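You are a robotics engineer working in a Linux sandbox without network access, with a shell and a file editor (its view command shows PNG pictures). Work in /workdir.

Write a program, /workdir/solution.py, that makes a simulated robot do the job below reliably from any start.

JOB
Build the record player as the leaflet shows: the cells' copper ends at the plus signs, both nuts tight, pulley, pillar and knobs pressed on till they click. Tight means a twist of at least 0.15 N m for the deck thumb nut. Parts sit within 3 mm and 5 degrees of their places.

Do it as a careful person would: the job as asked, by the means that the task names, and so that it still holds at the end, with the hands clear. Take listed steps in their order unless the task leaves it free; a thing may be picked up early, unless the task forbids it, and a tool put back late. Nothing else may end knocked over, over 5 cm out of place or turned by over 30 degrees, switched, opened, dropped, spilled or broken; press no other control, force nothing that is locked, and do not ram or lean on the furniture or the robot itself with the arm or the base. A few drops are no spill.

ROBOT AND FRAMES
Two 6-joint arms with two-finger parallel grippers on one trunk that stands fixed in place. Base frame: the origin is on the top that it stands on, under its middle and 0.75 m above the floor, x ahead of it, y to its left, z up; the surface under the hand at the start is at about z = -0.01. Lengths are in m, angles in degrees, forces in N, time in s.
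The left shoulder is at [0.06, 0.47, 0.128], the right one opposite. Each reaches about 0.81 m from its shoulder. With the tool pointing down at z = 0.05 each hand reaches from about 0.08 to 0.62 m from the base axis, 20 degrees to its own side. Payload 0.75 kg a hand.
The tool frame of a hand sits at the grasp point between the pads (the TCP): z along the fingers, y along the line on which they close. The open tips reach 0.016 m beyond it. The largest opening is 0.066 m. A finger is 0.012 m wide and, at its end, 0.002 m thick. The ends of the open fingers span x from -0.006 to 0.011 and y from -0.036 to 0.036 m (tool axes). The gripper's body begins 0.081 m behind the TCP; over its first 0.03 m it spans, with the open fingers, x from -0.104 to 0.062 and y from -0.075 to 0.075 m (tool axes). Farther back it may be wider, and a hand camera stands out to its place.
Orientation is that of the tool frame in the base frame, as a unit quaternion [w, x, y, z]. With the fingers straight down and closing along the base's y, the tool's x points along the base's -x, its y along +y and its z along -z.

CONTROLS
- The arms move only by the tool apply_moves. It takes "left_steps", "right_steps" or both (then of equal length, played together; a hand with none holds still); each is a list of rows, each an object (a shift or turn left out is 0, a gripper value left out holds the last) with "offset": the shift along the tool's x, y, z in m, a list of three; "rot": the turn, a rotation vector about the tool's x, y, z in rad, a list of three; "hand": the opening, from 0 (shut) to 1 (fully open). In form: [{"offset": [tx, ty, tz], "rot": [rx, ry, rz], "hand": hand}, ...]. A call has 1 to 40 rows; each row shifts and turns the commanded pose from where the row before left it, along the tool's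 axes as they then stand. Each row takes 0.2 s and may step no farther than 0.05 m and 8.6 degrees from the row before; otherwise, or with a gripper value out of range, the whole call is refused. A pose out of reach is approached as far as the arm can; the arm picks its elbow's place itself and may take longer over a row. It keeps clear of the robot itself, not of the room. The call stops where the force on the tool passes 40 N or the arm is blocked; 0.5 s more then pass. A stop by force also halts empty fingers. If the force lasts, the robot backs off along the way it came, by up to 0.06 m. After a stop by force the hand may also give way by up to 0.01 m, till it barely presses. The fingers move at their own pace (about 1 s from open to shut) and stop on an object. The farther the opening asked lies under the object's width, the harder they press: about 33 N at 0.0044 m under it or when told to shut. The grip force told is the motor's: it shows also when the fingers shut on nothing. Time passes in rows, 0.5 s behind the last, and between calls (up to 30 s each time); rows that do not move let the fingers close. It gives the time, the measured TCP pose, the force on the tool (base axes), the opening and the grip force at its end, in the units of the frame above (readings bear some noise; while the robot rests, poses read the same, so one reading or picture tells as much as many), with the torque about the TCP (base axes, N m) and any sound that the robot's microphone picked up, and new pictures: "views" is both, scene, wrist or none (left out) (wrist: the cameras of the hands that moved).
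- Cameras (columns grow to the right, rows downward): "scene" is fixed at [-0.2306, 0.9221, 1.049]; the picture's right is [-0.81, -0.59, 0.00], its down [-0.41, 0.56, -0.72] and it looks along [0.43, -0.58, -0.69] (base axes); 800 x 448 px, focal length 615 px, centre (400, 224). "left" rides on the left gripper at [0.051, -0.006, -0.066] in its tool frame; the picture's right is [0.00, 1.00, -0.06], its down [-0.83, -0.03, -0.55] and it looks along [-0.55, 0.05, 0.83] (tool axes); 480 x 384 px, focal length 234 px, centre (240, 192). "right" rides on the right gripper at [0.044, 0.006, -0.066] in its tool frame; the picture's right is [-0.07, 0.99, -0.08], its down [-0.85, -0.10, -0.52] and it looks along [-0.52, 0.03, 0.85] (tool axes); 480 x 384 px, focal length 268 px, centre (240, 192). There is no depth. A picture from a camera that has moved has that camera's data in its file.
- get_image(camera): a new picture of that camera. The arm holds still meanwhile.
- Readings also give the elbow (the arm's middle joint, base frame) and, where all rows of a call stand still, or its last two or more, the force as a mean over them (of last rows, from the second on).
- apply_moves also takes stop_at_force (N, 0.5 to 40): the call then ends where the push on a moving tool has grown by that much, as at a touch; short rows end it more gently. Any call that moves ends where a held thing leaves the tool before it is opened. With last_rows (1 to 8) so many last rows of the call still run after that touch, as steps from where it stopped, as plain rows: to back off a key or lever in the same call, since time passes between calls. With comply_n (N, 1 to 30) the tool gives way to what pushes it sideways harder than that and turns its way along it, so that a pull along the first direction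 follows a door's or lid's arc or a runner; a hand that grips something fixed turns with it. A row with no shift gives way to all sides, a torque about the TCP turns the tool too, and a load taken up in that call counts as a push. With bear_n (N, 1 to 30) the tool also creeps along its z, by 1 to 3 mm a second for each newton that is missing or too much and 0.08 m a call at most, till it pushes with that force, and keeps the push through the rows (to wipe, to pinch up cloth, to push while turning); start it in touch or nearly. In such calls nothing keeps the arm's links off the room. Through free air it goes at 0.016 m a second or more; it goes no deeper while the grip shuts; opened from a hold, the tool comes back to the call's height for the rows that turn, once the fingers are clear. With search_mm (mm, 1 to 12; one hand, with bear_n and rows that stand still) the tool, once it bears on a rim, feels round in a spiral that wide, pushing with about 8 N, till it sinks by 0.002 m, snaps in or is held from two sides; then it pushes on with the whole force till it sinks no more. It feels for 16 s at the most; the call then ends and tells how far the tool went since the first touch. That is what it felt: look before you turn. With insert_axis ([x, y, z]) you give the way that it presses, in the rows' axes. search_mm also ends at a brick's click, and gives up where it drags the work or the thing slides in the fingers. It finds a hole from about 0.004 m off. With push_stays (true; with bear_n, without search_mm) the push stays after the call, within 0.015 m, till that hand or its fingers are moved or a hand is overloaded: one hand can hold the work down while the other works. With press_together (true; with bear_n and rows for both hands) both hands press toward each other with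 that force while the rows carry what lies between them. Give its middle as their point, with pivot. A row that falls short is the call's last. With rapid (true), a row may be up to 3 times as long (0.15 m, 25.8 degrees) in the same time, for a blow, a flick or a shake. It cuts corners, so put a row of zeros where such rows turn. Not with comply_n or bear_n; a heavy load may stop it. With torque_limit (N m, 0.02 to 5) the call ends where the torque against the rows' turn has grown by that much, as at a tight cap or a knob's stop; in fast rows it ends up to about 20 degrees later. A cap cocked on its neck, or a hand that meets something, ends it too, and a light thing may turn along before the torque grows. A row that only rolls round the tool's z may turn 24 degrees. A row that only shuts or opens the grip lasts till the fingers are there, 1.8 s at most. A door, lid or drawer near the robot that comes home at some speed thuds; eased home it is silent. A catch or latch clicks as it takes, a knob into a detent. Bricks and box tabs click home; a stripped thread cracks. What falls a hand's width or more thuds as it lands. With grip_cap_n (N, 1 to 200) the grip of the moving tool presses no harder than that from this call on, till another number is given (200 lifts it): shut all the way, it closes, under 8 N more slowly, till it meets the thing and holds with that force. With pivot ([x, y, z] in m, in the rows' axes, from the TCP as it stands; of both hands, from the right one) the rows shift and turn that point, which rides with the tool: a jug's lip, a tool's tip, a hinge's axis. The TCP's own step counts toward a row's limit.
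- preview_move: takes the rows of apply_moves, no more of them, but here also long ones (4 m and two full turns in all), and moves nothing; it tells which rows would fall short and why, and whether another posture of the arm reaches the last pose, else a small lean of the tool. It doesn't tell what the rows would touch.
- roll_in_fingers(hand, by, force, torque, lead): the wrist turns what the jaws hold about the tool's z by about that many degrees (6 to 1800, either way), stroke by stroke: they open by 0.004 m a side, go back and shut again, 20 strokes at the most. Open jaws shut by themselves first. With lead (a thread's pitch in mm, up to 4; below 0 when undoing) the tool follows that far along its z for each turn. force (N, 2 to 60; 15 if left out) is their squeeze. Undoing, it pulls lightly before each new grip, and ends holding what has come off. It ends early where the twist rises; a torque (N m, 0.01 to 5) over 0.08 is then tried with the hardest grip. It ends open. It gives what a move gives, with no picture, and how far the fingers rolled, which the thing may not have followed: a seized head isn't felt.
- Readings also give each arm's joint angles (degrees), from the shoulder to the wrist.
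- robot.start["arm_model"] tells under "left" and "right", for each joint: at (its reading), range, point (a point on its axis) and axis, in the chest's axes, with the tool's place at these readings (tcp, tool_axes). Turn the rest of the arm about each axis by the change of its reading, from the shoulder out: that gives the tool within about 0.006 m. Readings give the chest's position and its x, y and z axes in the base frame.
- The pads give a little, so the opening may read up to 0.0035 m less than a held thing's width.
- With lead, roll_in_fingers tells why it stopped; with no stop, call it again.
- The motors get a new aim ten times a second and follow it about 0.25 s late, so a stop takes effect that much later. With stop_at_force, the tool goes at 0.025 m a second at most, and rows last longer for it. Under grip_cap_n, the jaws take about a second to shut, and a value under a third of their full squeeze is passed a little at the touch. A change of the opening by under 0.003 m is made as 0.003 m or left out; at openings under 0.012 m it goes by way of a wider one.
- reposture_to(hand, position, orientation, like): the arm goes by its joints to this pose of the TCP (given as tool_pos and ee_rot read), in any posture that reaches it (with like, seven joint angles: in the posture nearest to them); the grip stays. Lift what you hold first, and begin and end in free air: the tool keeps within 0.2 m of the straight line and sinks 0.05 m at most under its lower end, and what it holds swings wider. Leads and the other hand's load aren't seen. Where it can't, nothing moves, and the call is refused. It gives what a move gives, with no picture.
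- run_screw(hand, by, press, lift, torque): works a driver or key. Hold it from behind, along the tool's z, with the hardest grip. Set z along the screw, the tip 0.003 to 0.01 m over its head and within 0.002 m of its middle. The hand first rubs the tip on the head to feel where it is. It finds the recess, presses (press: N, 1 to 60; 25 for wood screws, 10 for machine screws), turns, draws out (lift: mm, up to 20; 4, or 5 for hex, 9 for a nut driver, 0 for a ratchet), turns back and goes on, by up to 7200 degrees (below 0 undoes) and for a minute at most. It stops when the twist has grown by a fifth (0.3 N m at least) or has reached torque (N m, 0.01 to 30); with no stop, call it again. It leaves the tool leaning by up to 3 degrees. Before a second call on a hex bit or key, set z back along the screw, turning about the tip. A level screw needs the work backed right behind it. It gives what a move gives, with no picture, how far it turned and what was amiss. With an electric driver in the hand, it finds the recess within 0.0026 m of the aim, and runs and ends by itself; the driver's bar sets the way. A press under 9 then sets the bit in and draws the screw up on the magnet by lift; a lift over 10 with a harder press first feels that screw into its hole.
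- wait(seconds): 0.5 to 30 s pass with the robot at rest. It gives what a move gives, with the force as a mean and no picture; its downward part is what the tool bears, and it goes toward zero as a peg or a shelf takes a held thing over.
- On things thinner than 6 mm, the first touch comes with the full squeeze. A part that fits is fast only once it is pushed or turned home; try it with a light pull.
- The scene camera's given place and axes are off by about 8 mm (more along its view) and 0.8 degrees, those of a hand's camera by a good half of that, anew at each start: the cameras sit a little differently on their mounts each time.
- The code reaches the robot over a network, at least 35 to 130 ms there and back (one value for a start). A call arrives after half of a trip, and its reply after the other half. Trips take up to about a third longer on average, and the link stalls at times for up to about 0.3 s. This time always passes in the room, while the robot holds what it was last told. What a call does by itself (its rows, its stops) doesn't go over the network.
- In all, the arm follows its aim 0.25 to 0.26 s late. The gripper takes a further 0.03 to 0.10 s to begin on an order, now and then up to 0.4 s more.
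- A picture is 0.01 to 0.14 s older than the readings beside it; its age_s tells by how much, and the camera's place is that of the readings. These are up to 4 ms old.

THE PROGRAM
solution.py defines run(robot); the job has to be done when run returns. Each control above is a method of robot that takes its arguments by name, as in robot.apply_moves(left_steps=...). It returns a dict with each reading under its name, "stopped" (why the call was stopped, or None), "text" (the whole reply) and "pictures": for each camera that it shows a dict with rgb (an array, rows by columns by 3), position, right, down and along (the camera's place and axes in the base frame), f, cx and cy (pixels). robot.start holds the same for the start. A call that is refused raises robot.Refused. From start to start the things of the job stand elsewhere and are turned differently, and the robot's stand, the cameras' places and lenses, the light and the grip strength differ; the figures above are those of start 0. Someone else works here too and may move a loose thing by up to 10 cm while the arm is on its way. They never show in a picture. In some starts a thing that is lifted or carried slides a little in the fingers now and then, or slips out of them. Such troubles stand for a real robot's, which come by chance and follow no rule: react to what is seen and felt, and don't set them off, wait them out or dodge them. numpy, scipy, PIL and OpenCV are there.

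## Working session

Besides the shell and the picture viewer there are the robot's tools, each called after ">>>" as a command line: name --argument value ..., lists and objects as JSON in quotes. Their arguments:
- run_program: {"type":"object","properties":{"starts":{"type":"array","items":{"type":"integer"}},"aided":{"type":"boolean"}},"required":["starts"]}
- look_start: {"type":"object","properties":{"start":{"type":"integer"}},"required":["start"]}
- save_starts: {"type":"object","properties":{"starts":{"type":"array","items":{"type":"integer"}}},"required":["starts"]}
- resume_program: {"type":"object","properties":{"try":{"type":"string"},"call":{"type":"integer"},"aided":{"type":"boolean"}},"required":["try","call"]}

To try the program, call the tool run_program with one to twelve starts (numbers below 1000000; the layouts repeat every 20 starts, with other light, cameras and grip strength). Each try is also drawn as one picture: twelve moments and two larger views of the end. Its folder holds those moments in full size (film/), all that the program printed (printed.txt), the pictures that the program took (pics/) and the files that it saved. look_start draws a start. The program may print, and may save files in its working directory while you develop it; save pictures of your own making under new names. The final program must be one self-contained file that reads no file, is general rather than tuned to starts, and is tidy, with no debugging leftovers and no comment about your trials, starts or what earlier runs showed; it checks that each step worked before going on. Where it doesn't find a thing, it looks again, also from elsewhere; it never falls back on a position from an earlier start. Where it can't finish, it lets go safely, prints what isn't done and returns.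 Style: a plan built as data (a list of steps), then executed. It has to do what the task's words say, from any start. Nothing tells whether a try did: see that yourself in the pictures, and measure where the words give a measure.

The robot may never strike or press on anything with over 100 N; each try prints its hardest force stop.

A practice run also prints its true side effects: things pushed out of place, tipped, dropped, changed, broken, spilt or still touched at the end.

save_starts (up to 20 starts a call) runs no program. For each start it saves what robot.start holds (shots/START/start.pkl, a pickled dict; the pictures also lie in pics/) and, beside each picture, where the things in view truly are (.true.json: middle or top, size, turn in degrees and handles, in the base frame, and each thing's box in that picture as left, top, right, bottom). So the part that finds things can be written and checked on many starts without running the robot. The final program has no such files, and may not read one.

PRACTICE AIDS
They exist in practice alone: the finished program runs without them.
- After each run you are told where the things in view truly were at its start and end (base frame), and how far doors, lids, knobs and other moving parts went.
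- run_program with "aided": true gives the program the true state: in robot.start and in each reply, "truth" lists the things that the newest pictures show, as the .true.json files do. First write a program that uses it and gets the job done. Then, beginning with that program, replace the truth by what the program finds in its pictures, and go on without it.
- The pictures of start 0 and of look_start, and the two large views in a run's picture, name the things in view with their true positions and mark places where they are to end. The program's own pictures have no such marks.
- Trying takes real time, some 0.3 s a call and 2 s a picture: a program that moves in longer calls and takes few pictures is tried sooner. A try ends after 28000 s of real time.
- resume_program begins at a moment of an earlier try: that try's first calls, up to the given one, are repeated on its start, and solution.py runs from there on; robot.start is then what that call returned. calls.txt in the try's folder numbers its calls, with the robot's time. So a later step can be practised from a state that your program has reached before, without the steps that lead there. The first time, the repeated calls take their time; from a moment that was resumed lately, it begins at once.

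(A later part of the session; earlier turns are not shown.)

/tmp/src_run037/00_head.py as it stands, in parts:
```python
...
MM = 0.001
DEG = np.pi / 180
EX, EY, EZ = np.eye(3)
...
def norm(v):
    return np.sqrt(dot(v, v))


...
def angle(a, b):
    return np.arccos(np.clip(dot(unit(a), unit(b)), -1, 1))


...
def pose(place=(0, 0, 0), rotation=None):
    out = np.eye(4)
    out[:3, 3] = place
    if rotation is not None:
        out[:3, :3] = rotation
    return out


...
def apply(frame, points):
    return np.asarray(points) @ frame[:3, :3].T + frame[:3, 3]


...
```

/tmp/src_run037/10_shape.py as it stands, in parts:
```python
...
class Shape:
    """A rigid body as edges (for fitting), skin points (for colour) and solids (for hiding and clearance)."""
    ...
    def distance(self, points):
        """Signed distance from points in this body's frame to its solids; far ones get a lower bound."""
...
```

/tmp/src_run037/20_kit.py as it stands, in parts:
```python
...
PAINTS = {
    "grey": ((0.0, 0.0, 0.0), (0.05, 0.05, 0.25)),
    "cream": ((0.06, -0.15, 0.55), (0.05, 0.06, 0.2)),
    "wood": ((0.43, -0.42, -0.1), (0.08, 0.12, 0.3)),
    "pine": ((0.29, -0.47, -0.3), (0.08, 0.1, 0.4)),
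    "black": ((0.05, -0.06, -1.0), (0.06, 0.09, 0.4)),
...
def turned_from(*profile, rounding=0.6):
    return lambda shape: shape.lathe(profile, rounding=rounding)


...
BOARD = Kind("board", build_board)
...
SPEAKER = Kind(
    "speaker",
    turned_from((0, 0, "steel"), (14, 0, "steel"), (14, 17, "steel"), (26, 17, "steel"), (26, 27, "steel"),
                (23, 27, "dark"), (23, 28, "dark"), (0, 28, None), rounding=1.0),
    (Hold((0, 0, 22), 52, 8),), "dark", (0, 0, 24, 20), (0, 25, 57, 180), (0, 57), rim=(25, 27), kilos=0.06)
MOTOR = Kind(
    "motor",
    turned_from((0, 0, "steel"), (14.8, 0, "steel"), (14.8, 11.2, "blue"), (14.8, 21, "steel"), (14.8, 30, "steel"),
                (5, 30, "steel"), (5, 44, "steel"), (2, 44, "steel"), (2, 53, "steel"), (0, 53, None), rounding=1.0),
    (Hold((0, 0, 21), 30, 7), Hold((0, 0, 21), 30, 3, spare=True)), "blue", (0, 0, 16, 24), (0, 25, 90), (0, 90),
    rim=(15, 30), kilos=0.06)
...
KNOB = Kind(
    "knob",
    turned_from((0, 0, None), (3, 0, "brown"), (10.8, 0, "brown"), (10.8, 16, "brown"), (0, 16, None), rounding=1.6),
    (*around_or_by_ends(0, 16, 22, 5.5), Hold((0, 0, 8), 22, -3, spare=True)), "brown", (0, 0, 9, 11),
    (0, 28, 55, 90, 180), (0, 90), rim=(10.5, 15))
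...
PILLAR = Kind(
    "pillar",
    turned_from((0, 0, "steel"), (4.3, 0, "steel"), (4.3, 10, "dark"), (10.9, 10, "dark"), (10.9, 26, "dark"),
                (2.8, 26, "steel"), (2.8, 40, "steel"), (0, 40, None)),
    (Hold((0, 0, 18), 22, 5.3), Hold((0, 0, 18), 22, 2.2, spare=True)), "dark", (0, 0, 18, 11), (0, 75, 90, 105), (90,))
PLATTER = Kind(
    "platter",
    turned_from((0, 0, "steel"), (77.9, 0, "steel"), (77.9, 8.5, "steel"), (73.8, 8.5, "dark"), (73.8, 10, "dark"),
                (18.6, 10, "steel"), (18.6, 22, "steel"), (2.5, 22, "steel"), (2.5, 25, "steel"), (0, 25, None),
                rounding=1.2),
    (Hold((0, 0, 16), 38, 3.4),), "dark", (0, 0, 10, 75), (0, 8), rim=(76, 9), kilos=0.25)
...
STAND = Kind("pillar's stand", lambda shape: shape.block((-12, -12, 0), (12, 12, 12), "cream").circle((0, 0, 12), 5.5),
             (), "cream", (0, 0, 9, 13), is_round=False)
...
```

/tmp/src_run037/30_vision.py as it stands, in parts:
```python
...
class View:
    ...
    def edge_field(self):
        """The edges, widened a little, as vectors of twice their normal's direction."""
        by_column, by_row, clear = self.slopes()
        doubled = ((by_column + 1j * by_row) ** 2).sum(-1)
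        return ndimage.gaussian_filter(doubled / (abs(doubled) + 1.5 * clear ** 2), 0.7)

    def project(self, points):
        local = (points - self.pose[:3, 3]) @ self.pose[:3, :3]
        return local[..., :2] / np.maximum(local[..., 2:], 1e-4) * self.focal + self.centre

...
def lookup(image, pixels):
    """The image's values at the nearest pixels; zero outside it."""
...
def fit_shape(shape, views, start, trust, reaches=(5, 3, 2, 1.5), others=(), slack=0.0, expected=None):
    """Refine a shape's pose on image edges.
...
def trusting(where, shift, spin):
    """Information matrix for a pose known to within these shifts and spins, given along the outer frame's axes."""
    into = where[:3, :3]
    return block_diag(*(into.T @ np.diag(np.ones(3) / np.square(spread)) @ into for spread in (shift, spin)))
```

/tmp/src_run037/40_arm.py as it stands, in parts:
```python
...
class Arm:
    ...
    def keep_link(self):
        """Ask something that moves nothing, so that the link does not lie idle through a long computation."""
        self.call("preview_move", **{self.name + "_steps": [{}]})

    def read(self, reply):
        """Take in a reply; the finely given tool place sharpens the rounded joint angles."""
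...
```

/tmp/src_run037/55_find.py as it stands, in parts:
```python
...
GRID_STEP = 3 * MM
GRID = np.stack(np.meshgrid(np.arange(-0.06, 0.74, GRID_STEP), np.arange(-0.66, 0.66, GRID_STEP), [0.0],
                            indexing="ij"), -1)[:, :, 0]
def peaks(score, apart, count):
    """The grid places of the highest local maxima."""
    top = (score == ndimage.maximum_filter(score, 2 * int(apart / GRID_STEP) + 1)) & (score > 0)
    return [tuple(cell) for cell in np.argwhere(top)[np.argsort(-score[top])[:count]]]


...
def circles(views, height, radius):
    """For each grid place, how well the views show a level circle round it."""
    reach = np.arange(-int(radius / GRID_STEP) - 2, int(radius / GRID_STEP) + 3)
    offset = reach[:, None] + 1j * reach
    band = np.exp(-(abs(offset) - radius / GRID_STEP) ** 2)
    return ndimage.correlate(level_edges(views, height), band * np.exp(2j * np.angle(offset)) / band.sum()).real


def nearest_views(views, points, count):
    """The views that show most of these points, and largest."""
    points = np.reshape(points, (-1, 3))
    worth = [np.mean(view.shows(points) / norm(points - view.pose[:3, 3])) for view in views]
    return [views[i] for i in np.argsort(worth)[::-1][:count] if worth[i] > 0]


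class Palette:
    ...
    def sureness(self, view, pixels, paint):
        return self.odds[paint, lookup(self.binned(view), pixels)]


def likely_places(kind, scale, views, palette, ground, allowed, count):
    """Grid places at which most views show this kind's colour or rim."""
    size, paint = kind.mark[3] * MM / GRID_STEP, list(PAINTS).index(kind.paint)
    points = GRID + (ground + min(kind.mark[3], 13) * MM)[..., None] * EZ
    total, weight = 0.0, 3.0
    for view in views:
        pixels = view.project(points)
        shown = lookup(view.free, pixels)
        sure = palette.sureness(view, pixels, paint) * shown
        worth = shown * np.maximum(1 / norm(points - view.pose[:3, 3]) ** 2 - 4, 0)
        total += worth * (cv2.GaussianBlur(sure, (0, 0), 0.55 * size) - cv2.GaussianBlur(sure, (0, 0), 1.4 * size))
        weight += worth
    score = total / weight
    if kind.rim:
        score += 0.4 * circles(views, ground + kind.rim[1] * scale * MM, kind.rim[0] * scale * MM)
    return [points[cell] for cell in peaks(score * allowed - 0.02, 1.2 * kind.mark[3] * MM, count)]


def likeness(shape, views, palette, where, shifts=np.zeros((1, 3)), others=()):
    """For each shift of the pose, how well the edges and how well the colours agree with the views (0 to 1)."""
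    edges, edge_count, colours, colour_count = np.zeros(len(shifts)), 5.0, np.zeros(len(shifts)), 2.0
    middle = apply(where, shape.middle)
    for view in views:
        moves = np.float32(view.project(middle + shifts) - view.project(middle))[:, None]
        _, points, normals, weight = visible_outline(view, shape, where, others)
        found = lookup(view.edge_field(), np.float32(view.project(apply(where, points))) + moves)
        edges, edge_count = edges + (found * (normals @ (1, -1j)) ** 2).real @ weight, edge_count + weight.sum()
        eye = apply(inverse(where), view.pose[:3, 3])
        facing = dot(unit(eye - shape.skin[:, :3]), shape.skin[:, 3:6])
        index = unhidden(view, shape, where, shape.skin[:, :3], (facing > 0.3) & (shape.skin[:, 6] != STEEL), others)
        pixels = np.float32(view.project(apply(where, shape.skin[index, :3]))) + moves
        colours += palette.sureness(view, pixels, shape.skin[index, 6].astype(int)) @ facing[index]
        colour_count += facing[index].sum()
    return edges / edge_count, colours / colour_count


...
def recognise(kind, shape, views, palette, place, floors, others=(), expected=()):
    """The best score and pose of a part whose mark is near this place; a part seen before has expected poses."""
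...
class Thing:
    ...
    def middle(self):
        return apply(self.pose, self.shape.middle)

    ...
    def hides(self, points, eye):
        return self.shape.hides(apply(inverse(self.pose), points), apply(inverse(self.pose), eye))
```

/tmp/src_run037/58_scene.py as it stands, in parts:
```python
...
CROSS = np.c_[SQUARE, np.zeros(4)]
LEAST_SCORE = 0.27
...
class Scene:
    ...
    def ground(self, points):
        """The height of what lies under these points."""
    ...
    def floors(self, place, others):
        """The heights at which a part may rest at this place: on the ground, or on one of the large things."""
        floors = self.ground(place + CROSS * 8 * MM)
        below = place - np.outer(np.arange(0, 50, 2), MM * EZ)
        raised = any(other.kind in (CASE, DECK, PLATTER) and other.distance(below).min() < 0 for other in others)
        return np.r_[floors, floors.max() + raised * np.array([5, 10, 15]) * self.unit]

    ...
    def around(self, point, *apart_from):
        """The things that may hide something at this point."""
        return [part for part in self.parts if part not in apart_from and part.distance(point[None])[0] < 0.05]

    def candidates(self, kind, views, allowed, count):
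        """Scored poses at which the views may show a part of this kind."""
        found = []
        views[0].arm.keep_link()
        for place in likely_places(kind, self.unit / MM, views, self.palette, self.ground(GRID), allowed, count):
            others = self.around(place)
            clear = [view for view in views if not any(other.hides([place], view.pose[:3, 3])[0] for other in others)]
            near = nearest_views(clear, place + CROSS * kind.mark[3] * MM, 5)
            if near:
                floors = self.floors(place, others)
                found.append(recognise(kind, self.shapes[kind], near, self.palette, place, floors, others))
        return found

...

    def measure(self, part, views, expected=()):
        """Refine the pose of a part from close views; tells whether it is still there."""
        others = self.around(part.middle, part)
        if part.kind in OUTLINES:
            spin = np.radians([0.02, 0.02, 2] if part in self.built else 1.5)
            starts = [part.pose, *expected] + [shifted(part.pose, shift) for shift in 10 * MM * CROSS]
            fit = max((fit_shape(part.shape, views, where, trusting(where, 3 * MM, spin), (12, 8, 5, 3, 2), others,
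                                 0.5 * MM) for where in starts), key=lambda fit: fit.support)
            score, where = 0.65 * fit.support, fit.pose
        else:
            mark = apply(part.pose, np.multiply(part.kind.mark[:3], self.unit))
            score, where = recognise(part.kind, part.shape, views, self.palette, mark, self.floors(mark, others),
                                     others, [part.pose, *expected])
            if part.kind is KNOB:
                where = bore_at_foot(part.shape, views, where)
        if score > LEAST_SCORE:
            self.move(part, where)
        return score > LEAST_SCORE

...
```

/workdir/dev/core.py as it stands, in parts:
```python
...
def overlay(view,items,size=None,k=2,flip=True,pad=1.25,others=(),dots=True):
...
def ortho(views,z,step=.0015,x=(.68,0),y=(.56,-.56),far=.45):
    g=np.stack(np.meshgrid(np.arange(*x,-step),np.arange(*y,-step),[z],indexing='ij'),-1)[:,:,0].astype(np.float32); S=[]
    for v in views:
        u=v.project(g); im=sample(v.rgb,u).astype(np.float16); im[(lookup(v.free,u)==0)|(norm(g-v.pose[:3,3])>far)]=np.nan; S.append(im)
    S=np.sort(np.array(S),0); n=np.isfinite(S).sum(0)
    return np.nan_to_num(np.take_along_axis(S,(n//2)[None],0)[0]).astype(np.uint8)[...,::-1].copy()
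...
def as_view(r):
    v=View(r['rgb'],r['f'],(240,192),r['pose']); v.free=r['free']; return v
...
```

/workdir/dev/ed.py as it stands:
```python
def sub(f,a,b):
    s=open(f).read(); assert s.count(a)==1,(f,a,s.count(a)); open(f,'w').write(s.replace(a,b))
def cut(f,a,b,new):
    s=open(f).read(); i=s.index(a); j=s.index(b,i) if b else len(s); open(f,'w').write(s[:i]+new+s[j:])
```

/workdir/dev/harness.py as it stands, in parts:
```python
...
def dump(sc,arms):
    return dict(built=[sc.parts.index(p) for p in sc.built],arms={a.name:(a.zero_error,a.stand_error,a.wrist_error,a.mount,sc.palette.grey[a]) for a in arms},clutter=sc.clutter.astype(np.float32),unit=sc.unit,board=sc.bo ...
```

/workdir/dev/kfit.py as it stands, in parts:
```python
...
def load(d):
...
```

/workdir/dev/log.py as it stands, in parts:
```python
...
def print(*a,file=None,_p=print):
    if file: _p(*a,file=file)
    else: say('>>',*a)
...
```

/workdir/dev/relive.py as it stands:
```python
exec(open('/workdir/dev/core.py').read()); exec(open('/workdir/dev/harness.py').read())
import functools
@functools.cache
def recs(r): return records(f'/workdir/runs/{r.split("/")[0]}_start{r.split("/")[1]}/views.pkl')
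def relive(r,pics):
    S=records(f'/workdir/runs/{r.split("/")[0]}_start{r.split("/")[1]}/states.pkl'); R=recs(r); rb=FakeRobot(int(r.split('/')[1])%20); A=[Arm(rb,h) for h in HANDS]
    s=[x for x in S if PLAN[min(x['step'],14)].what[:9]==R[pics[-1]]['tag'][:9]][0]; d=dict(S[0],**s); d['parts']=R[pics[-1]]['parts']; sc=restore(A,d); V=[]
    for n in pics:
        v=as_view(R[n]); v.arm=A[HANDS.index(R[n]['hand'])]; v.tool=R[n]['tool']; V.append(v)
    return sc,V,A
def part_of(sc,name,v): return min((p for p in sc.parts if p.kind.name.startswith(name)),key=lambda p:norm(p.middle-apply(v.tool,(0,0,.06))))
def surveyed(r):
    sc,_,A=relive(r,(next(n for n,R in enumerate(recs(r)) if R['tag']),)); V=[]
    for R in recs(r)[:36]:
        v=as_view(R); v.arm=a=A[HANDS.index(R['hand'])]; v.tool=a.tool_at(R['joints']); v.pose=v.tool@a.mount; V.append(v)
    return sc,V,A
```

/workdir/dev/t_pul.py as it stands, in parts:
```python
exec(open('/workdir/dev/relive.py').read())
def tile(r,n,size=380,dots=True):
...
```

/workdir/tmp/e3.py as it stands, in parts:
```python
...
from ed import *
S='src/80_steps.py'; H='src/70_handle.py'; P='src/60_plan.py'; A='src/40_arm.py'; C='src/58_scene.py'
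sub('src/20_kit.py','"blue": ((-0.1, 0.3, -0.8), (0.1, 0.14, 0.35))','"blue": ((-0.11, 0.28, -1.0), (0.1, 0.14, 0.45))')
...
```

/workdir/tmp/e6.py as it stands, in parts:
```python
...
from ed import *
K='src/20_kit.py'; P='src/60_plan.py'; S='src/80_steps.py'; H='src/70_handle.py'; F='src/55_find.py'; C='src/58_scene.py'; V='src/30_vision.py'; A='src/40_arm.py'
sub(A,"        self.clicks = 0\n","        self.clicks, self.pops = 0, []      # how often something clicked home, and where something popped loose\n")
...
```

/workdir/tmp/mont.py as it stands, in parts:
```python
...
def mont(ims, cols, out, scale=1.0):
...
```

View /workdir/tmp/a.png

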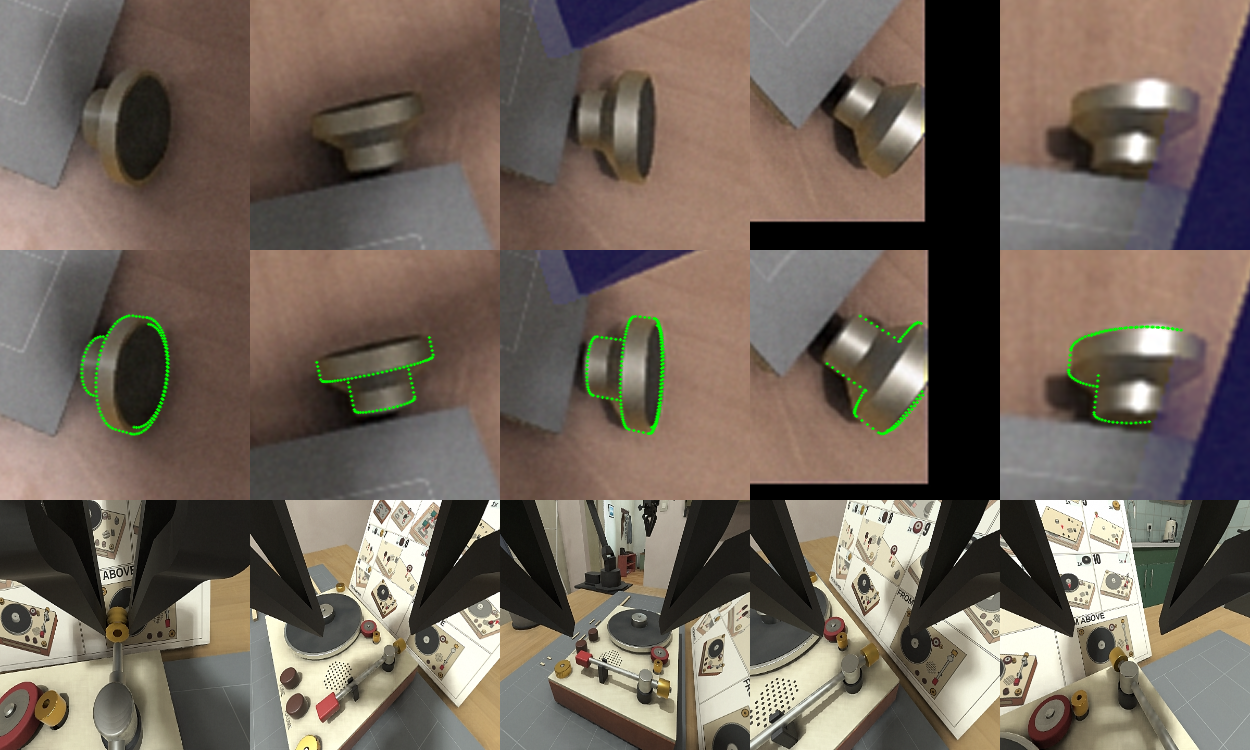

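```bash
cd /workdir && grep -l "measure speaker.*tilt 5[0-9]" runs/03*/out.txt | head; grep -h "measure speaker.*tilt [3-9][0-9]" runs/03*/out.txt | head; cat > /tmp/t6.py <<'EOF'
exec(open('/workdir/dev/relive.py').read())
import re
T=[]
for f in sorted(glob.glob('/workdir/runs/0[23]*/out.txt'))[::-1]:
    m=re.search(r'measure speaker .*tilt [4-6]\d pic (\d+)',open(f).read())
    if not m or not os.path.exists(f.replace('out.txt','views.pkl')): continue
    r=f.split('/')[-2].replace('_start','/'); n=int(m[1])
    sc,V,A=relive(r,(n-1,n,n+1)); p=next(p for p in sc.parts if p.kind is SPEAKER)
    T+=[overlay(v,[(p.shape,p.pose)],380,pad=1.2) for v in V[:2]]; print(r,n)
    if len(T)>=8: break
mont(T,4,'/workdir/tmp/a.png')
EOF
python3 /tmp/t6.py
```

```text
runs/033_start78/out.txt
runs/036_start98/out.txt
  measure speaker  0.40 moved [-0.1 -0.2 0.5] tilt 58 pic 37
  measure speaker  0.37 moved [0.1 -0.2 0.3] tilt 57 pic 37
036/98 37
033/78 37
029/58 37
021/18 37
```

View /workdir/tmp/a.png

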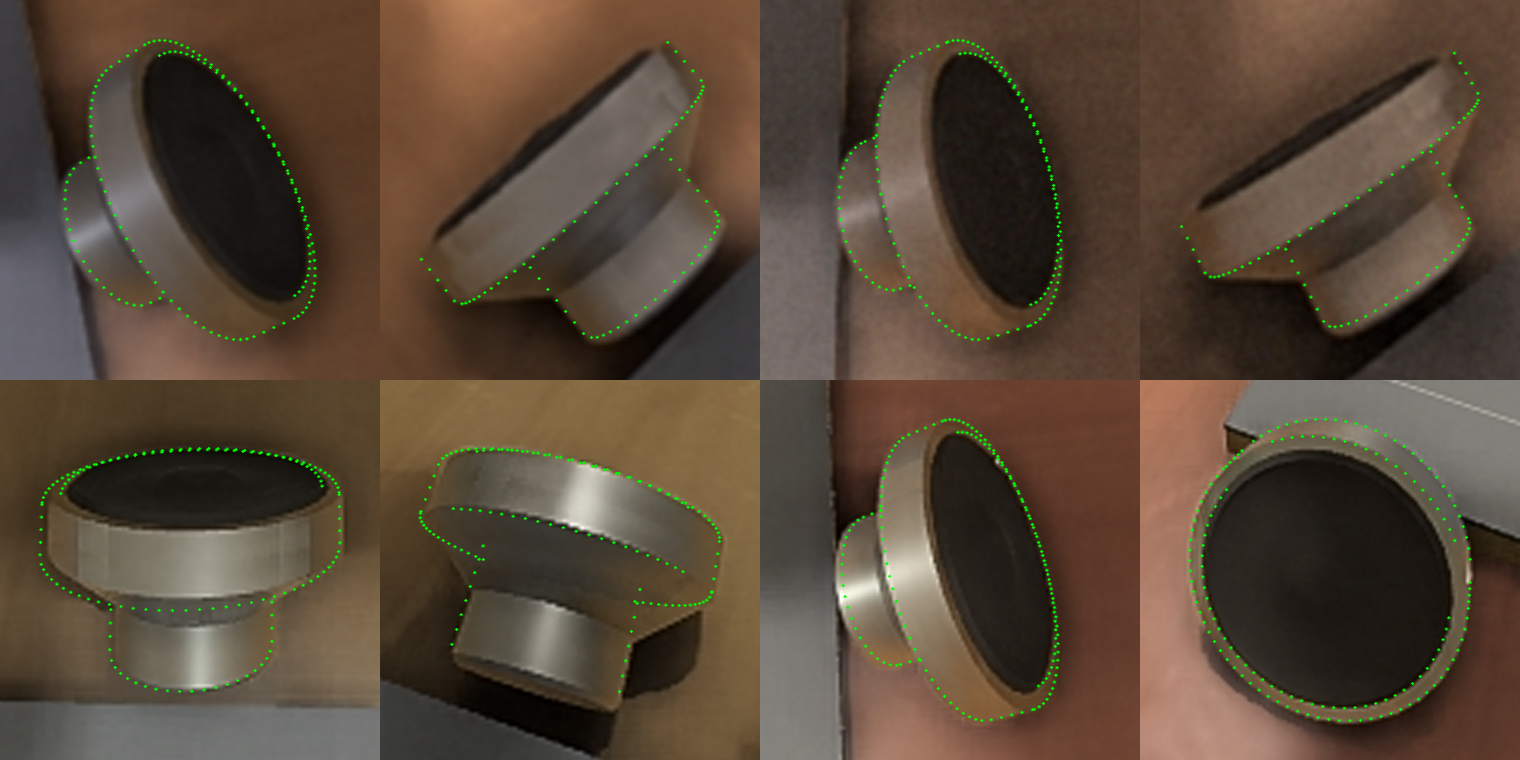

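```bash
cd /workdir && cat > /tmp/t7.py <<'EOF'
exec(open('/workdir/dev/relive.py').read())
import re
if not os.path.exists('/workdir/tmp/spk.pkl'):
    D=[]
    for f in sorted(glob.glob('/workdir/runs/03[3-7]*/out.txt'))+['/workdir/runs/029_start58/out.txt','/workdir/runs/021_start18/out.txt']:
        m=re.search(r'measure speaker  .*pic (\d+)',open(f).read())
        if not m: continue
        r=f.split('/')[-2].replace('_start','/'); n=int(m[1]); R=recs(r)
        D.append((r,[dict(R[i],truth=None) for i in (n-1,n)],dict(R[n+1]['parts'])['speaker'],R[n]['unit'])); recs.cache_clear()
    pickle.dump(D,open('/workdir/tmp/spk.pkl','wb'))
D=pickle.load(open('/workdir/tmp/spk.pkl','rb'))
S,K="steel","dark"
P={'old':SPEAKER.build}
for R,rf,zf,zc in ((26,23,27,10),(25.6,23.3,27,10),(25.6,23.6,27,10),(25.3,23.3,27,10),(25.6,23,27,10),(25.6,23.3,27,9),(25.6,23.3,27,11)):
    P[R,rf,zf,zc]=turned_from((0,0,S),(14,0,S),(14,zc,S),(R,17,S),(R,zf,S),(rf,zf,K),(0,zf,None),rounding=1.0)
P['step']=turned_from((0,0,S),(14,0,S),(14,10,S),(26,17,S),(26,27,S),(23,27,K),(23,28,K),(0,28,None),rounding=1.0)
P['step2']=turned_from((0,0,S),(14,0,S),(14,10,S),(25.6,17,S),(25.6,27,S),(23.6,27,K),(23.6,28,K),(0,28,None),rounding=1.0)
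for k,b in P.items():
    o=[]
    for r,RR,w,u in D:
        f=fit_shape(b(Shape(u/MM)),[as_view(x) for x in RR],w,trusting(w,np.array([3,3,1])*MM,np.radians([.3,.3,6]) if w[2,2]>.9 else 8*DEG),(4,3,2.5,2,1.5),(),.6*MM)
        o.append((w[2,2]>.9,f.support,f.stretch*100,(f.pose-w)[2,3]/MM,norm((f.pose-w)[:2,3])/MM))
    o=np.array(o); print(k,'up',o[o[:,0]>0,1:].mean(0),'tilted',o[o[:,0]==0,1:].mean(0))
EOF
python3 /tmp/t7.py
```

```text
old up [0.81 0.2  0.13 0.08] tilted [ 0.65  0.   -0.22  0.24]
(26, 23, 27, 10) up [0.79 0.07 0.22 0.35] tilted [ 0.58  0.07 -0.06  0.56]
(25.6, 23.3, 27, 10) up [0.65 0.36 0.51 0.51] tilted [0.59 0.29 0.06 0.63]
(25.6, 23.6, 27, 10) up [0.55 0.09 0.05 0.67] tilted [ 0.59  0.21 -0.11  0.82]
(25.3, 23.3, 27, 10) up [ 0.55  0.16 -0.04  0.72] tilted [0.58 0.63 0.38 0.76]
(25.6, 23, 27, 10) up [0.7  0.76 1.28 0.47] tilted [0.57 0.36 0.46 0.71]
(25.6, 23.3, 27, 9) up [0.65 0.36 0.51 0.51] tilted [0.58 0.42 0.22 0.52]
(25.6, 23.3, 27, 11) up [0.65 0.36 0.51 0.51] tilted [0.57 0.3  0.09 0.65]
step up [ 0.78  0.12 -0.05  0.33] tilted [ 0.64  0.03 -0.17  0.67]
step2 up [ 0.51 -0.07 -0.24  0.78] tilted [ 0.57  0.24 -0.09  0.88]
```

```bash
cd /workdir && cat > /tmp/t8.py <<'EOF'
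exec(open('/workdir/dev/relive.py').read())
def busy(views,ground):
    points=GRID+(ground+10*MM)[...,None]*EZ
    total,weight=0.,3.
    for view in views:
        pixels=view.project(points); shown=lookup(cv2.erode(view.free,np.ones((9,9)),borderValue=0),pixels)
        e=lookup(view.edge_field(),pixels)*shown
        worth=shown*np.maximum(1/norm(points-view.pose[:3,3])**2-4,0)
        total+=worth*(ndimage.gaussian_filter(abs(e),4)-abs(ndimage.gaussian_filter(e,4))); weight+=worth
    return total/weight,points
T=[]
for r in ('037/118','037/116','036/91'):
    sc,V,A=surveyed(r); t=time.time(); s,pts=busy(V,sc.ground(GRID)); print(time.time()-t,s.max())
    im=cv2.cvtColor(np.clip(s*1500,0,255).astype(np.uint8),cv2.COLOR_GRAY2BGR)
    al=np.ones(s.shape,bool)
    for th in sc.fixtures+sc.parts[:2]: al&=th.distance(pts)>0
    im[~al,0]=120
    for p in sc.parts[2:]: c=np.rint((p.middle-GRID[0,0])[:2]/GRID_STEP).astype(int); im[c[0],c[1]]=(0,0,255)
    T.append(cv2.resize(im[::-1,::-1],None,fx=1.7,fy=1.7,interpolation=0))
    if r=='037/118': T.append(cv2.resize(ortho(V,.015,.003,(.74,-.06),(.66,-.66)),T[0].shape[1::-1]))
    recs.cache_clear()
mont(T,2,'/workdir/tmp/a.png')
EOF
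python3 /tmp/t8.py
```

```text
0.8601667881011963 0.47426810934068714
0.7974905967712402 0.4255985510106986
0.8142571449279785 0.47096462382542237
```

View /workdir/tmp/a.png

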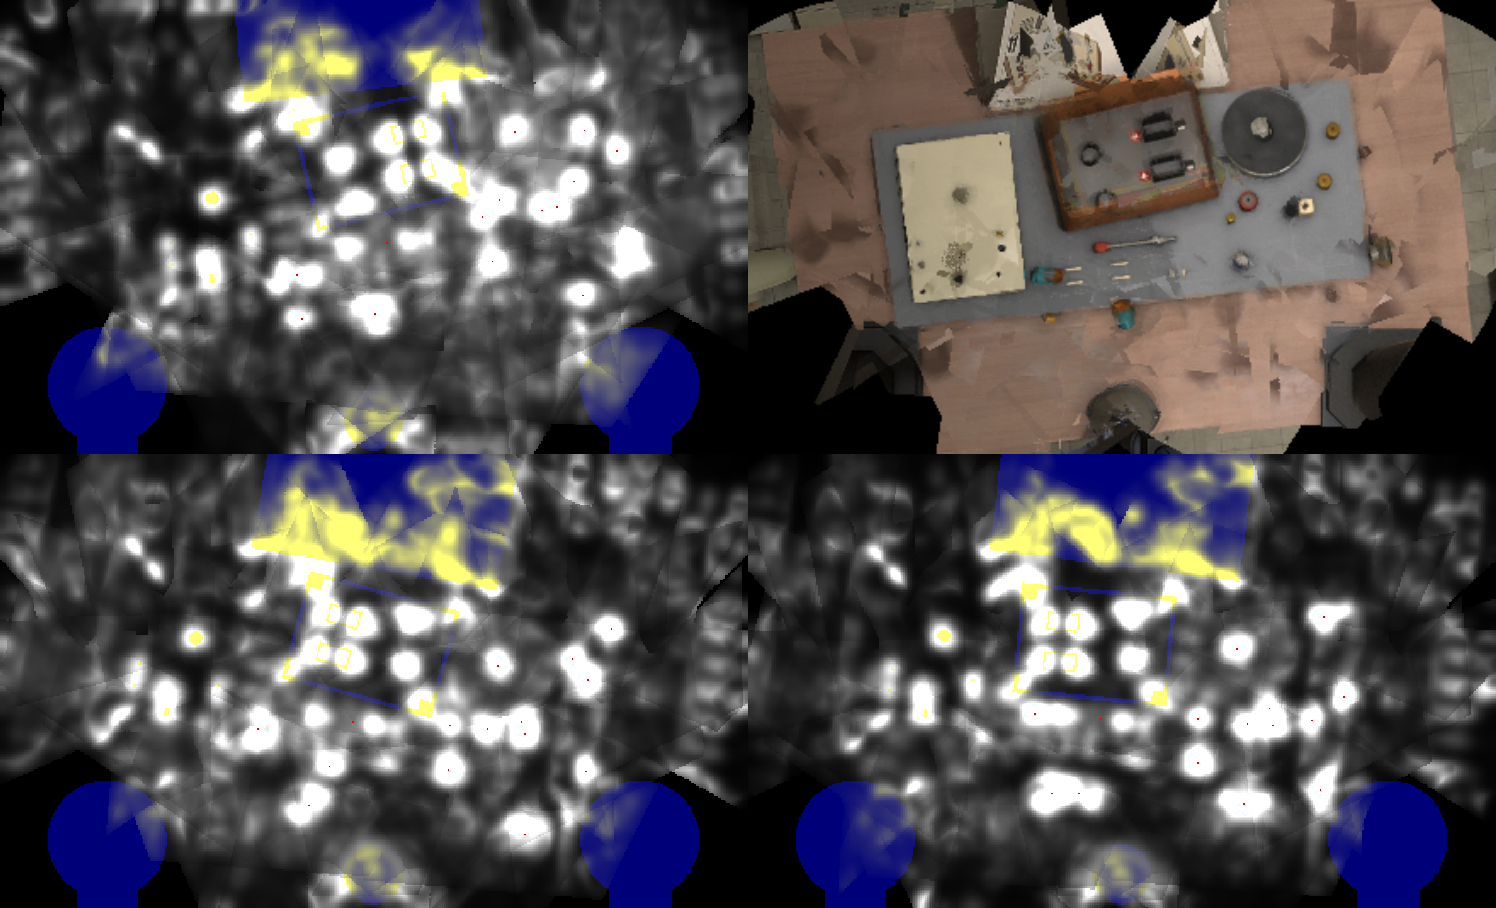

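```bash
cd /workdir && cat > /tmp/e.py <<'EOF'
exec(open('dev/ed.py').read())
f='src/55_find.py'
cut(f,'def likely_places(','def likeness(','''def consensus(views, points, cue):
    """What a cue says of each point over all views that show it; near views count most."""
    total, weight = 0.0, 3.0
    for view in views:
        pixels = view.project(points)
        worth = lookup(view.free, pixels) * np.maximum(1 / norm(points - view.pose[:3, 3]) ** 2 - 4, 0)
        total, weight = total + worth * cue(view, pixels), weight + worth
    return total / weight


def likely_places(kind, scale, views, palette, ground, allowed, count):
    """Grid places at which most views show this kind's colour or rim."""
    def patch(view, pixels):
        sure = palette.sureness(view, pixels, list(PAINTS).index(kind.paint)) * lookup(view.free, pixels)
        return cv2.GaussianBlur(sure, (0, 0), 0.55 * size) - cv2.GaussianBlur(sure, (0, 0), 1.4 * size)

    size = kind.mark[3] * MM / GRID_STEP
    points = GRID + (ground + min(kind.mark[3], 13) * MM)[..., None] * EZ
    score = consensus(views, points, patch)
    if kind.rim:
        score += 0.4 * circles(views, ground + kind.rim[1] * scale * MM, kind.rim[0] * scale * MM)
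    return [points[cell] for cell in peaks(score * allowed - 0.02, 1.2 * kind.mark[3] * MM, count)]


def odd_places(views, ground, allowed, count):
    """Grid places at which most views show edges that run all ways, as round a small thing of any colour."""
    def tangle(view, pixels):
        edges = lookup(view.edge_field() * cv2.erode(view.free, np.ones((9, 9))), pixels)
        return ndimage.gaussian_filter(abs(edges), 5) - abs(ndimage.gaussian_filter(edges, 5))

    points = GRID + (ground + 13 * MM)[..., None] * EZ
    return [points[cell] for cell in peaks(consensus(views, points, tangle) * allowed - 0.05, 0.02, count)]


''')
sub(f,'''    edges, edge_count, colours, colour_count = np.zeros(len(shifts)), 5.0, np.zeros(len(shifts)), 2.0
''','''    edges, edge_count, colours, colour_count = np.zeros(len(shifts)), 5.0, np.full(len(shifts), 0.6), 2.0
''')
f='src/58_scene.py'
cut(f,'    def candidates(','    def measure(','''    def candidates(self, kind, views, places):
        """Scored things of this kind that the views may show at these places."""
        views[0].arm.keep_link()
        for place in places:
            others, shape = self.around(place), self.shapes[kind]
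            clear = [view for view in views if not any(other.hides([place], view.pose[:3, 3])[0] for other in others)]
            near = nearest_views(clear, place + CROSS * kind.mark[3] * MM, 5)
            if near:
                score, where = recognise(kind, shape, near, self.palette, place, self.floors(place, others), others)
                yield score, Thing(kind, shape, where)

    def adopt(self, missing, views, places_for):
        """Add the best candidates to the parts, and strike them off the list of missing kinds."""
        options = [option for kind in dict.fromkeys(missing) for option in self.candidates(kind, views, places_for(kind))]
        for score, thing in sorted(options, key=lambda option: -option[0]):
            skin = apply(thing.pose, thing.shape.skin[:, :3])
            apart = all(np.mean(part.distance(skin) < -1.5 * MM) < 0.08 and part.distance(thing.middle[None])[0] > 0
                        for part in self.parts if {part.kind, thing.kind} != {PILLAR, STAND})
            if score > LEAST_SCORE and thing.kind in missing and apart:
                missing.remove(thing.kind)
                self.parts.append(thing)

    def discover(self, wanted, views, near=(0, 0, 0), within=np.inf):
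        """Look for parts of the wanted kinds, by their colour and then wherever something lies; returns those found."""
        def vacant(margin):
            gaps = [thing.distance(GRID + (ground[..., None] + 10 * MM) * EZ) for thing in self.fixtures + self.parts
                    if margin or thing.kind is not PLATTER]
            return (np.min(gaps, 0) > margin) & (norm((GRID - near)[..., :2]) < within)

        def by_colour(kind):
            count = 3 + 2 * sum(other.paint == kind.paint for other in wanted)
            return likely_places(kind, self.unit / MM, views, self.palette, ground, vacant(0), count)

        ground, missing, known = self.ground(GRID), list(wanted), len(self.parts)
        self.adopt(missing, views, by_colour)
        self.adopt(missing, views, lambda kind: odd_places(views, ground, vacant(15 * MM), 5 + len(missing)))
        return self.parts[known:]

''')
EOF
python3 /tmp/e.py; awk 'length>120' src/*.py; cat > /tmp/t9.py <<'EOF'
exec(open('/workdir/dev/relive.py').read())
for r in sys.argv[1:]:
    sc,V,A=surveyed(r); all_=list(sc.parts); out=[]
    if r=='037/118':
        t=time.time(); f=sc.discover([SPEAKER],V); print([(p.middle*1000,angle(p.pose[:3,2],EZ)/DEG) for p in f],time.time()-t); all_=list(sc.parts)
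    g=sc.ground(GRID); pts=GRID+(g[...,None]+10*MM)*EZ; gaps={id(t):t.distance(pts) for t in sc.fixtures+all_}
    _c=consensus; cache={}
    consensus=lambda *a:cache['s'] if cache else cache.setdefault('s',_c(*a))
    for p in all_[2:]:
        if p.kind in (STAND,): continue
        sc.parts=[q for q in all_ if q is not p]
        al=np.min([gaps[id(t)] for t in sc.fixtures+sc.parts],0)>15*MM
        pl=odd_places(V,g,al,6); mk=apply(p.pose,np.multiply(p.kind.mark[:3],sc.unit)); d=norm((np.array(pl)-mk)[:,:2]); i=d.argmin()
        (s,th),=sc.candidates(p.kind,V,[pl[i]])
        fp=max(s for s,_ in sc.candidates(p.kind,V,[q for k,q in enumerate(pl) if d[k]>.03])) if p.kind in(SPEAKER,MOTOR) else 0
        out.append('%s#%d d%.0f s%.2f e%.0f'%(p.kind.name[:4],i,d[i]/MM,s,norm(th.middle-p.middle)/MM)+(' fp%.2f'%fp if fp else ''))
    consensus=_c; print(r,' | '.join(out),flush=True); recs.cache_clear()
EOF
(timeout 500 python3 /tmp/t9.py 037/118 037/116 037/111 037/112 036/98 > /tmp/o1 &  timeout 500 python3 /tmp/t9.py 037/119 037/115 035/84 035/89 033/78 > /tmp/o2; wait); cat /tmp/o1 /tmp/o2
```

```text
        options = [option for kind in dict.fromkeys(missing) for option in self.candidates(kind, views, places_for(kind))]
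[(array([ 294.8 , -455.86,   15.09]), np.float64(57.5956738402497))] 7.767314672470093
037/118 idle#2 d235 s0.04 e236 | nut#2 d195 s0.01 e192 | cell#3 d133 s0.01 e134 | nut#2 d130 s0.01 e127 | cell#0 d9 s0.64 e0 | moto#0 d199 s0.04 e219 fp0.08 | coun#2 d11 s0.44 e1 | pull#0 d229 s0.01 e233 | knob#0 d3 s0.50 e0 | plat#2 d266 s0.01 e271 | knob#0 d4 s0.49 e0 | tone#3 d119 s0.02 e165 | pill#2 d157 s0.05 e152 | spea#0 d15 s0.33 e0 fp0.15
037/116 idle#4 d162 s0.03 e153 | cell#1 d19 s0.22 e14 | cell#1 d170 s0.14 e156 | spea#0 d16 s0.66 e0 fp0.15 | moto#4 d136 s0.03 e136 fp0.05 | knob#0 d2 s0.60 e0 | coun#1 d45 s0.00 e49 | nut#4 d279 s0.03 e273 | nut#4 d299 s0.03 e293 | plat#4 d267 s0.02 e249 | pull#4 d194 s0.02 e200 | tone#1 d134 s0.01 e183 | knob#0 d7 s0.41 e0 | pill#4 d172 s0.00 e166
037/111 idle#1 d145 s0.02 e139 | nut#4 d359 s0.03 e351 | knob#4 d180 s0.11 e173 | nut#0 d5 s0.55 e0 | cell#0 d17 s0.27 e2 | knob#4 d105 s0.11 e105 | spea#0 d10 s0.57 e0 fp0.20 | coun#5 d119 s0.02 e115 | moto#1 d81 s0.04 e102 fp0.09 | cell#1 d18 s0.21 e12 | plat#1 d270 s0.02 e246 | pull#1 d154 s0.04 e147 | pill#4 d179 s0.00 e177 | tone#5 d122 s0.02 e183
037/112 idle#1 d183 s0.14 e180 | cell#2 d18 s0.14 e13 | coun#1 d8 s0.69 e0 | nut#0 d6 s0.63 e0 | cell#0 d16 s0.23 e14 | knob#0 d5 s0.62 e0 | knob#0 d14 s0.31 e5 | pull#1 d244 s0.04 e236 | nut#1 d80 s0.03 e72 | spea#1 d159 s0.08 e160 fp0.25 | moto#3 d232 s0.10 e207 fp0.10 | tone#3 d115 s0.02 e153 | plat#0 d96 s0.02 e82 | pill#1 d128 s0.00 e122
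036/98 idle#2 d232 s0.03 e229 | nut#2 d196 s0.07 e205 | nut#2 d129 s0.07 e135 | cell#1 d133 s0.07 e137 | knob#0 d4 s0.64 e0 | cell#0 d9 s0.59 e0 | moto#0 d199 s0.04 e215 fp0.05 | pull#0 d229 s0.07 e235 | coun#3 d9 s0.46 e0 | knob#0 d2 s0.52 e0 | tone#1 d119 s0.02 e166 | plat#2 d265 s0.01 e267 | pill#2 d155 s0.00 e155 | spea#0 d16 s0.36 e0 fp0.16
037/119 idle#5 d184 s0.03 e195 | cell#2 d18 s0.26 e14 | cell#4 d39 s0.00 e50 | nut#5 d53 s0.02 e59 | nut#5 d214 s0.02 e224 | knob#0 d5 s0.65 e1 | pull#3 d215 s0.02 e220 | spea#1 d11 s0.70 e0 fp0.12 | coun#1 d138 s0.00 e146 | moto#3 d164 s0.02 e165 fp0.03 | knob#0 d2 s0.64 e0 | tone#4 d119 s0.02 e108 | plat#5 d238 s0.01 e268 | pill#5 d153 s0.00 e151
037/115 idle#5 d183 s0.01 e171 | cell#4 d261 s0.01 e283 | cell#3 d298 s0.02 e294 | nut#0 d153 s0.06 e148 | nut#0 d80 s0.06 e75 | coun#4 d234 s0.02 e229 | knob#0 d8 s0.52 e1 | moto#5 d168 s0.01 e165 fp0.08 | spea#5 d76 s0.05 e76 fp0.12 | knob#5 d29 s0.01 e40 | pull#5 d222 s0.02 e231 | plat#0 d235 s0.01 e215 | tone#0 d10 s0.42 e0 | pill#0 d154 s0.00 e150
035/84 idle#0 d186 s0.03 e192 | cell#1 d298 s0.01 e287 | cell#1 d292 s0.01 e278 | nut#5 d84 s0.04 e95 | pull#0 d228 s0.02 e230 | spea#0 d26 s0.11 e10 fp0.16 | coun#4 d286 s0.02 e292 | nut#0 d4 s0.66 e0 | moto#0 d182 s0.02 e183 fp0.05 | knob#0 d70 s0.11 e68 | pill#0 d153 s0.01 e150 | plat#2 d156 s0.00 e146 | knob#0 d5 s0.49 e0 | tone#4 d7 s0.47 e0
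035/89 idle#0 d183 s0.04 e173 | cell#1 d17 s0.27 e8 | cell#4 d78 s0.07 e87 | nut#3 d58 s0.02 e52 | coun#1 d76 s0.01 e70 | nut#3 d129 s0.02 e133 | spea#0 d28 s0.19 e5 fp0.11 | moto#0 d178 s0.05 e172 fp0.11 | plat#3 d193 s0.01 e171 | pull#1 d218 s0.02 e220 | pill#0 d151 s0.03 e152 | knob#1 d5 s0.44 e0 | knob#0 d2 s0.40 e0 | tone#4 d130 s0.04 e113
033/78 idle#4 d233 s0.03 e227 | nut#4 d129 s0.02 e134 | cell#1 d131 s0.00 e123 | nut#4 d196 s0.02 e203 | coun#1 d9 s0.62 e0 | cell#0 d9 s0.61 e0 | pull#0 d230 s0.01 e225 | moto#0 d199 s0.03 e228 fp0.07 | knob#0 d4 s0.55 e0 | plat#4 d266 s0.02 e258 | tone#1 d119 s0.01 e164 | knob#0 d2 s0.51 e0 | pill#4 d155 s0.04 e151 | spea#0 d14 s0.37 e0 fp0.15
```

```bash
cd /workdir && cat > /tmp/e.py <<'EOF'
exec(open('dev/ed.py').read())
f='src/55_find.py'
cut(f,'def odd_places(','def likeness(','''def odd_places(kind, views, ground, allowed, count):
    """Grid places at which most views show edges that run all ways, as round a thing of this kind's size."""
    def tangle(view, pixels):
        edges = lookup(view.edge_field() * cv2.erode(view.free, np.ones((9, 9))), pixels)
        return ndimage.gaussian_filter(abs(edges), size) - abs(ndimage.gaussian_filter(edges, size))

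    radius = min(kind.mark[3], 20) * MM
    size, points = 1.1 * radius / GRID_STEP, GRID + (ground + radius)[..., None] * EZ
    return [points[cell] for cell in peaks(consensus(views, points, tangle) * allowed - 0.05, radius, count)]


''')
f='src/58_scene.py'
sub(f,'''        options = [option for kind in dict.fromkeys(missing) for option in self.candidates(kind, views, places_for(kind))]
''','''        options = [option for kind in dict.fromkeys(missing)
                   for option in self.candidates(kind, views, places_for(kind))]
''')
cut(f,'        def vacant(','    def measure(','''        def vacant(things, margin):
            gaps = [thing.distance(GRID + (ground[..., None] + 10 * MM) * EZ) for thing in things]
            return (np.min(gaps, 0) > margin) & (norm((GRID - near)[..., :2]) < within)

        def by_colour(kind):
            allowed = vacant([thing for thing in self.fixtures + self.parts if thing.kind is not PLATTER], 0)
            count = 3 + 2 * sum(other.paint == kind.paint for other in wanted)
            return likely_places(kind, self.unit / MM, views, self.palette, ground, allowed, count)

        def by_edges(kind):
            allowed = vacant([thing for thing in self.fixtures + self.parts if thing.kind is not BOARD], 12 * MM)
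            return odd_places(kind, views, ground, allowed, 6 + len(missing))

        ground, missing, known = self.ground(GRID), list(wanted), len(self.parts)
        for places_for in (by_colour, by_edges):
            self.adopt(missing, views, places_for)
        return self.parts[known:]

''')
EOF
python3 /tmp/e.py; awk 'length>120' src/*.py; cat > /tmp/t9.py <<'EOF'
exec(open('/workdir/dev/relive.py').read())
for r in sys.argv[1:]:
    sc,V,A=surveyed(r); all_=list(sc.parts); out=[]
    if r=='037/118':
        t=time.time(); f=sc.discover([SPEAKER],V); print([(p.middle*1000,angle(p.pose[:3,2],EZ)/DEG) for p in f],time.time()-t); all_=list(sc.parts)
    g=sc.ground(GRID); pts=GRID+(g[...,None]+10*MM)*EZ; gaps={id(t):t.distance(pts) for t in sc.fixtures+all_}
    for p in all_[2:]:
        if p.kind not in (SPEAKER,MOTOR,PILLAR,KNOB): continue
        sc.parts=[q for q in all_ if q is not p]
        al=np.min([gaps[id(t)] for t in sc.fixtures[1:]+sc.parts],0)>12*MM
        pl=odd_places(p.kind,V,g,al,7); mk=apply(p.pose,np.multiply(p.kind.mark[:3],sc.unit)); d=norm((np.array(pl)-mk)[:,:2]); i=d.argmin()
        (s,th),=sc.candidates(p.kind,V,[pl[i]])
        fp=max(s for s,_ in sc.candidates(p.kind,V,[q for k,q in enumerate(pl) if d[k]>.03])) if p.kind in(SPEAKER,PILLAR) else 0
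        out.append('%s#%d d%.0f s%.2f e%.0f'%(p.kind.name[:4],i,d[i]/MM,s,norm(th.middle-p.middle)/MM)+(' fp%.2f'%fp if fp else ''))
    print(r,' | '.join(sorted(out)),flush=True); recs.cache_clear()
EOF
(timeout 500 python3 /tmp/t9.py 037/118 037/116 037/111 037/112 036/98 037/110 037/113 > /tmp/o1 &  timeout 500 python3 /tmp/t9.py 037/119 037/115 035/84 035/89 033/78 037/114 035/81 > /tmp/o2; wait); cat /tmp/o1 /tmp/o2
```

```text
[] 10.496174097061157
037/118 knob#4 d1 s0.50 e0 | knob#5 d4 s0.49 e0 | moto#6 d2 s0.61 e0 | pill#0 d6 s0.42 e0 fp0.25
037/116 knob#0 d5 s0.60 e0 | knob#1 d6 s0.41 e0 | moto#2 d3 s0.63 e1 | pill#1 d5 s0.38 e0 fp0.10 | spea#5 d12 s0.64 e0 fp0.12
037/111 knob#1 d1 s0.66 e0 | knob#2 d7 s0.60 e1 | moto#3 d4 s0.55 e0 | pill#0 d5 s0.42 e0 fp0.18 | spea#2 d6 s0.57 e0 fp0.16
037/112 knob#0 d5 s0.64 e0 | knob#0 d8 s0.61 e0 | moto#5 d11 s0.53 e0 | pill#0 d1 s0.46 e0 fp0.28 | spea#4 d7 s0.55 e0 fp0.20
036/98 knob#1 d2 s0.52 e0 | knob#3 d4 s0.64 e0 | moto#3 d104 s0.02 e87 | pill#1 d6 s0.40 e0 fp0.24 | spea#5 d20 s0.17 e5 fp0.24
037/110 knob#0 d6 s0.66 e0 | knob#1 d6 s0.70 e0 | moto#5 d7 s0.64 e1 | pill#0 d6 s0.51 e0 fp0.36 | spea#4 d12 s0.62 e0 fp0.11
037/113 knob#1 d8 s0.61 e0 | knob#4 d6 s0.54 e0 | moto#3 d225 s0.02 e227 | pill#1 d8 s0.43 e0 fp0.25 | spea#4 d24 s0.16 e5 fp0.12
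037/119 knob#1 d1 s0.64 e0 | knob#1 d4 s0.72 e0 | moto#5 d10 s0.66 e0 | pill#4 d10 s0.38 e1 fp0.16 | spea#4 d11 s0.70 e0 fp0.10
037/115 knob#0 d4 s0.52 e1 | knob#2 d171 s0.18 e185 | moto#2 d3 s0.58 e0 | pill#6 d9 s0.34 e0 fp0.14 | spea#4 d15 s0.34 e3 fp0.14
035/84 knob#2 d3 s0.49 e0 | knob#2 d3 s0.57 e0 | moto#5 d9 s0.61 e0 | pill#0 d6 s0.55 e0 fp0.28 | spea#1 d14 s0.65 e0 fp0.19
035/89 knob#0 d2 s0.40 e0 | knob#3 d1 s0.44 e0 | moto#4 d7 s0.61 e0 | pill#1 d10 s0.47 e0 fp0.12 | spea#4 d28 s0.19 e5 fp0.14
033/78 knob#3 d2 s0.51 e0 | knob#4 d5 s0.55 e0 | moto#6 d6 s0.61 e1 | pill#1 d6 s0.39 e0 fp0.20 | spea#6 d18 s0.20 e5 fp0.16
037/114 knob#2 d9 s0.49 e0 | knob#3 d4 s0.41 e0 | moto#4 d14 s0.56 e0 | pill#0 d2 s0.44 e0 fp0.10 | spea#4 d12 s0.47 e0 fp0.12
035/81 knob#2 d4 s0.63 e0 | knob#3 d5 s0.68 e0 | moto#3 d8 s0.63 e0 | pill#0 d6 s0.44 e0 fp0.14 | spea#1 d7 s0.60 e0 fp0.20
```

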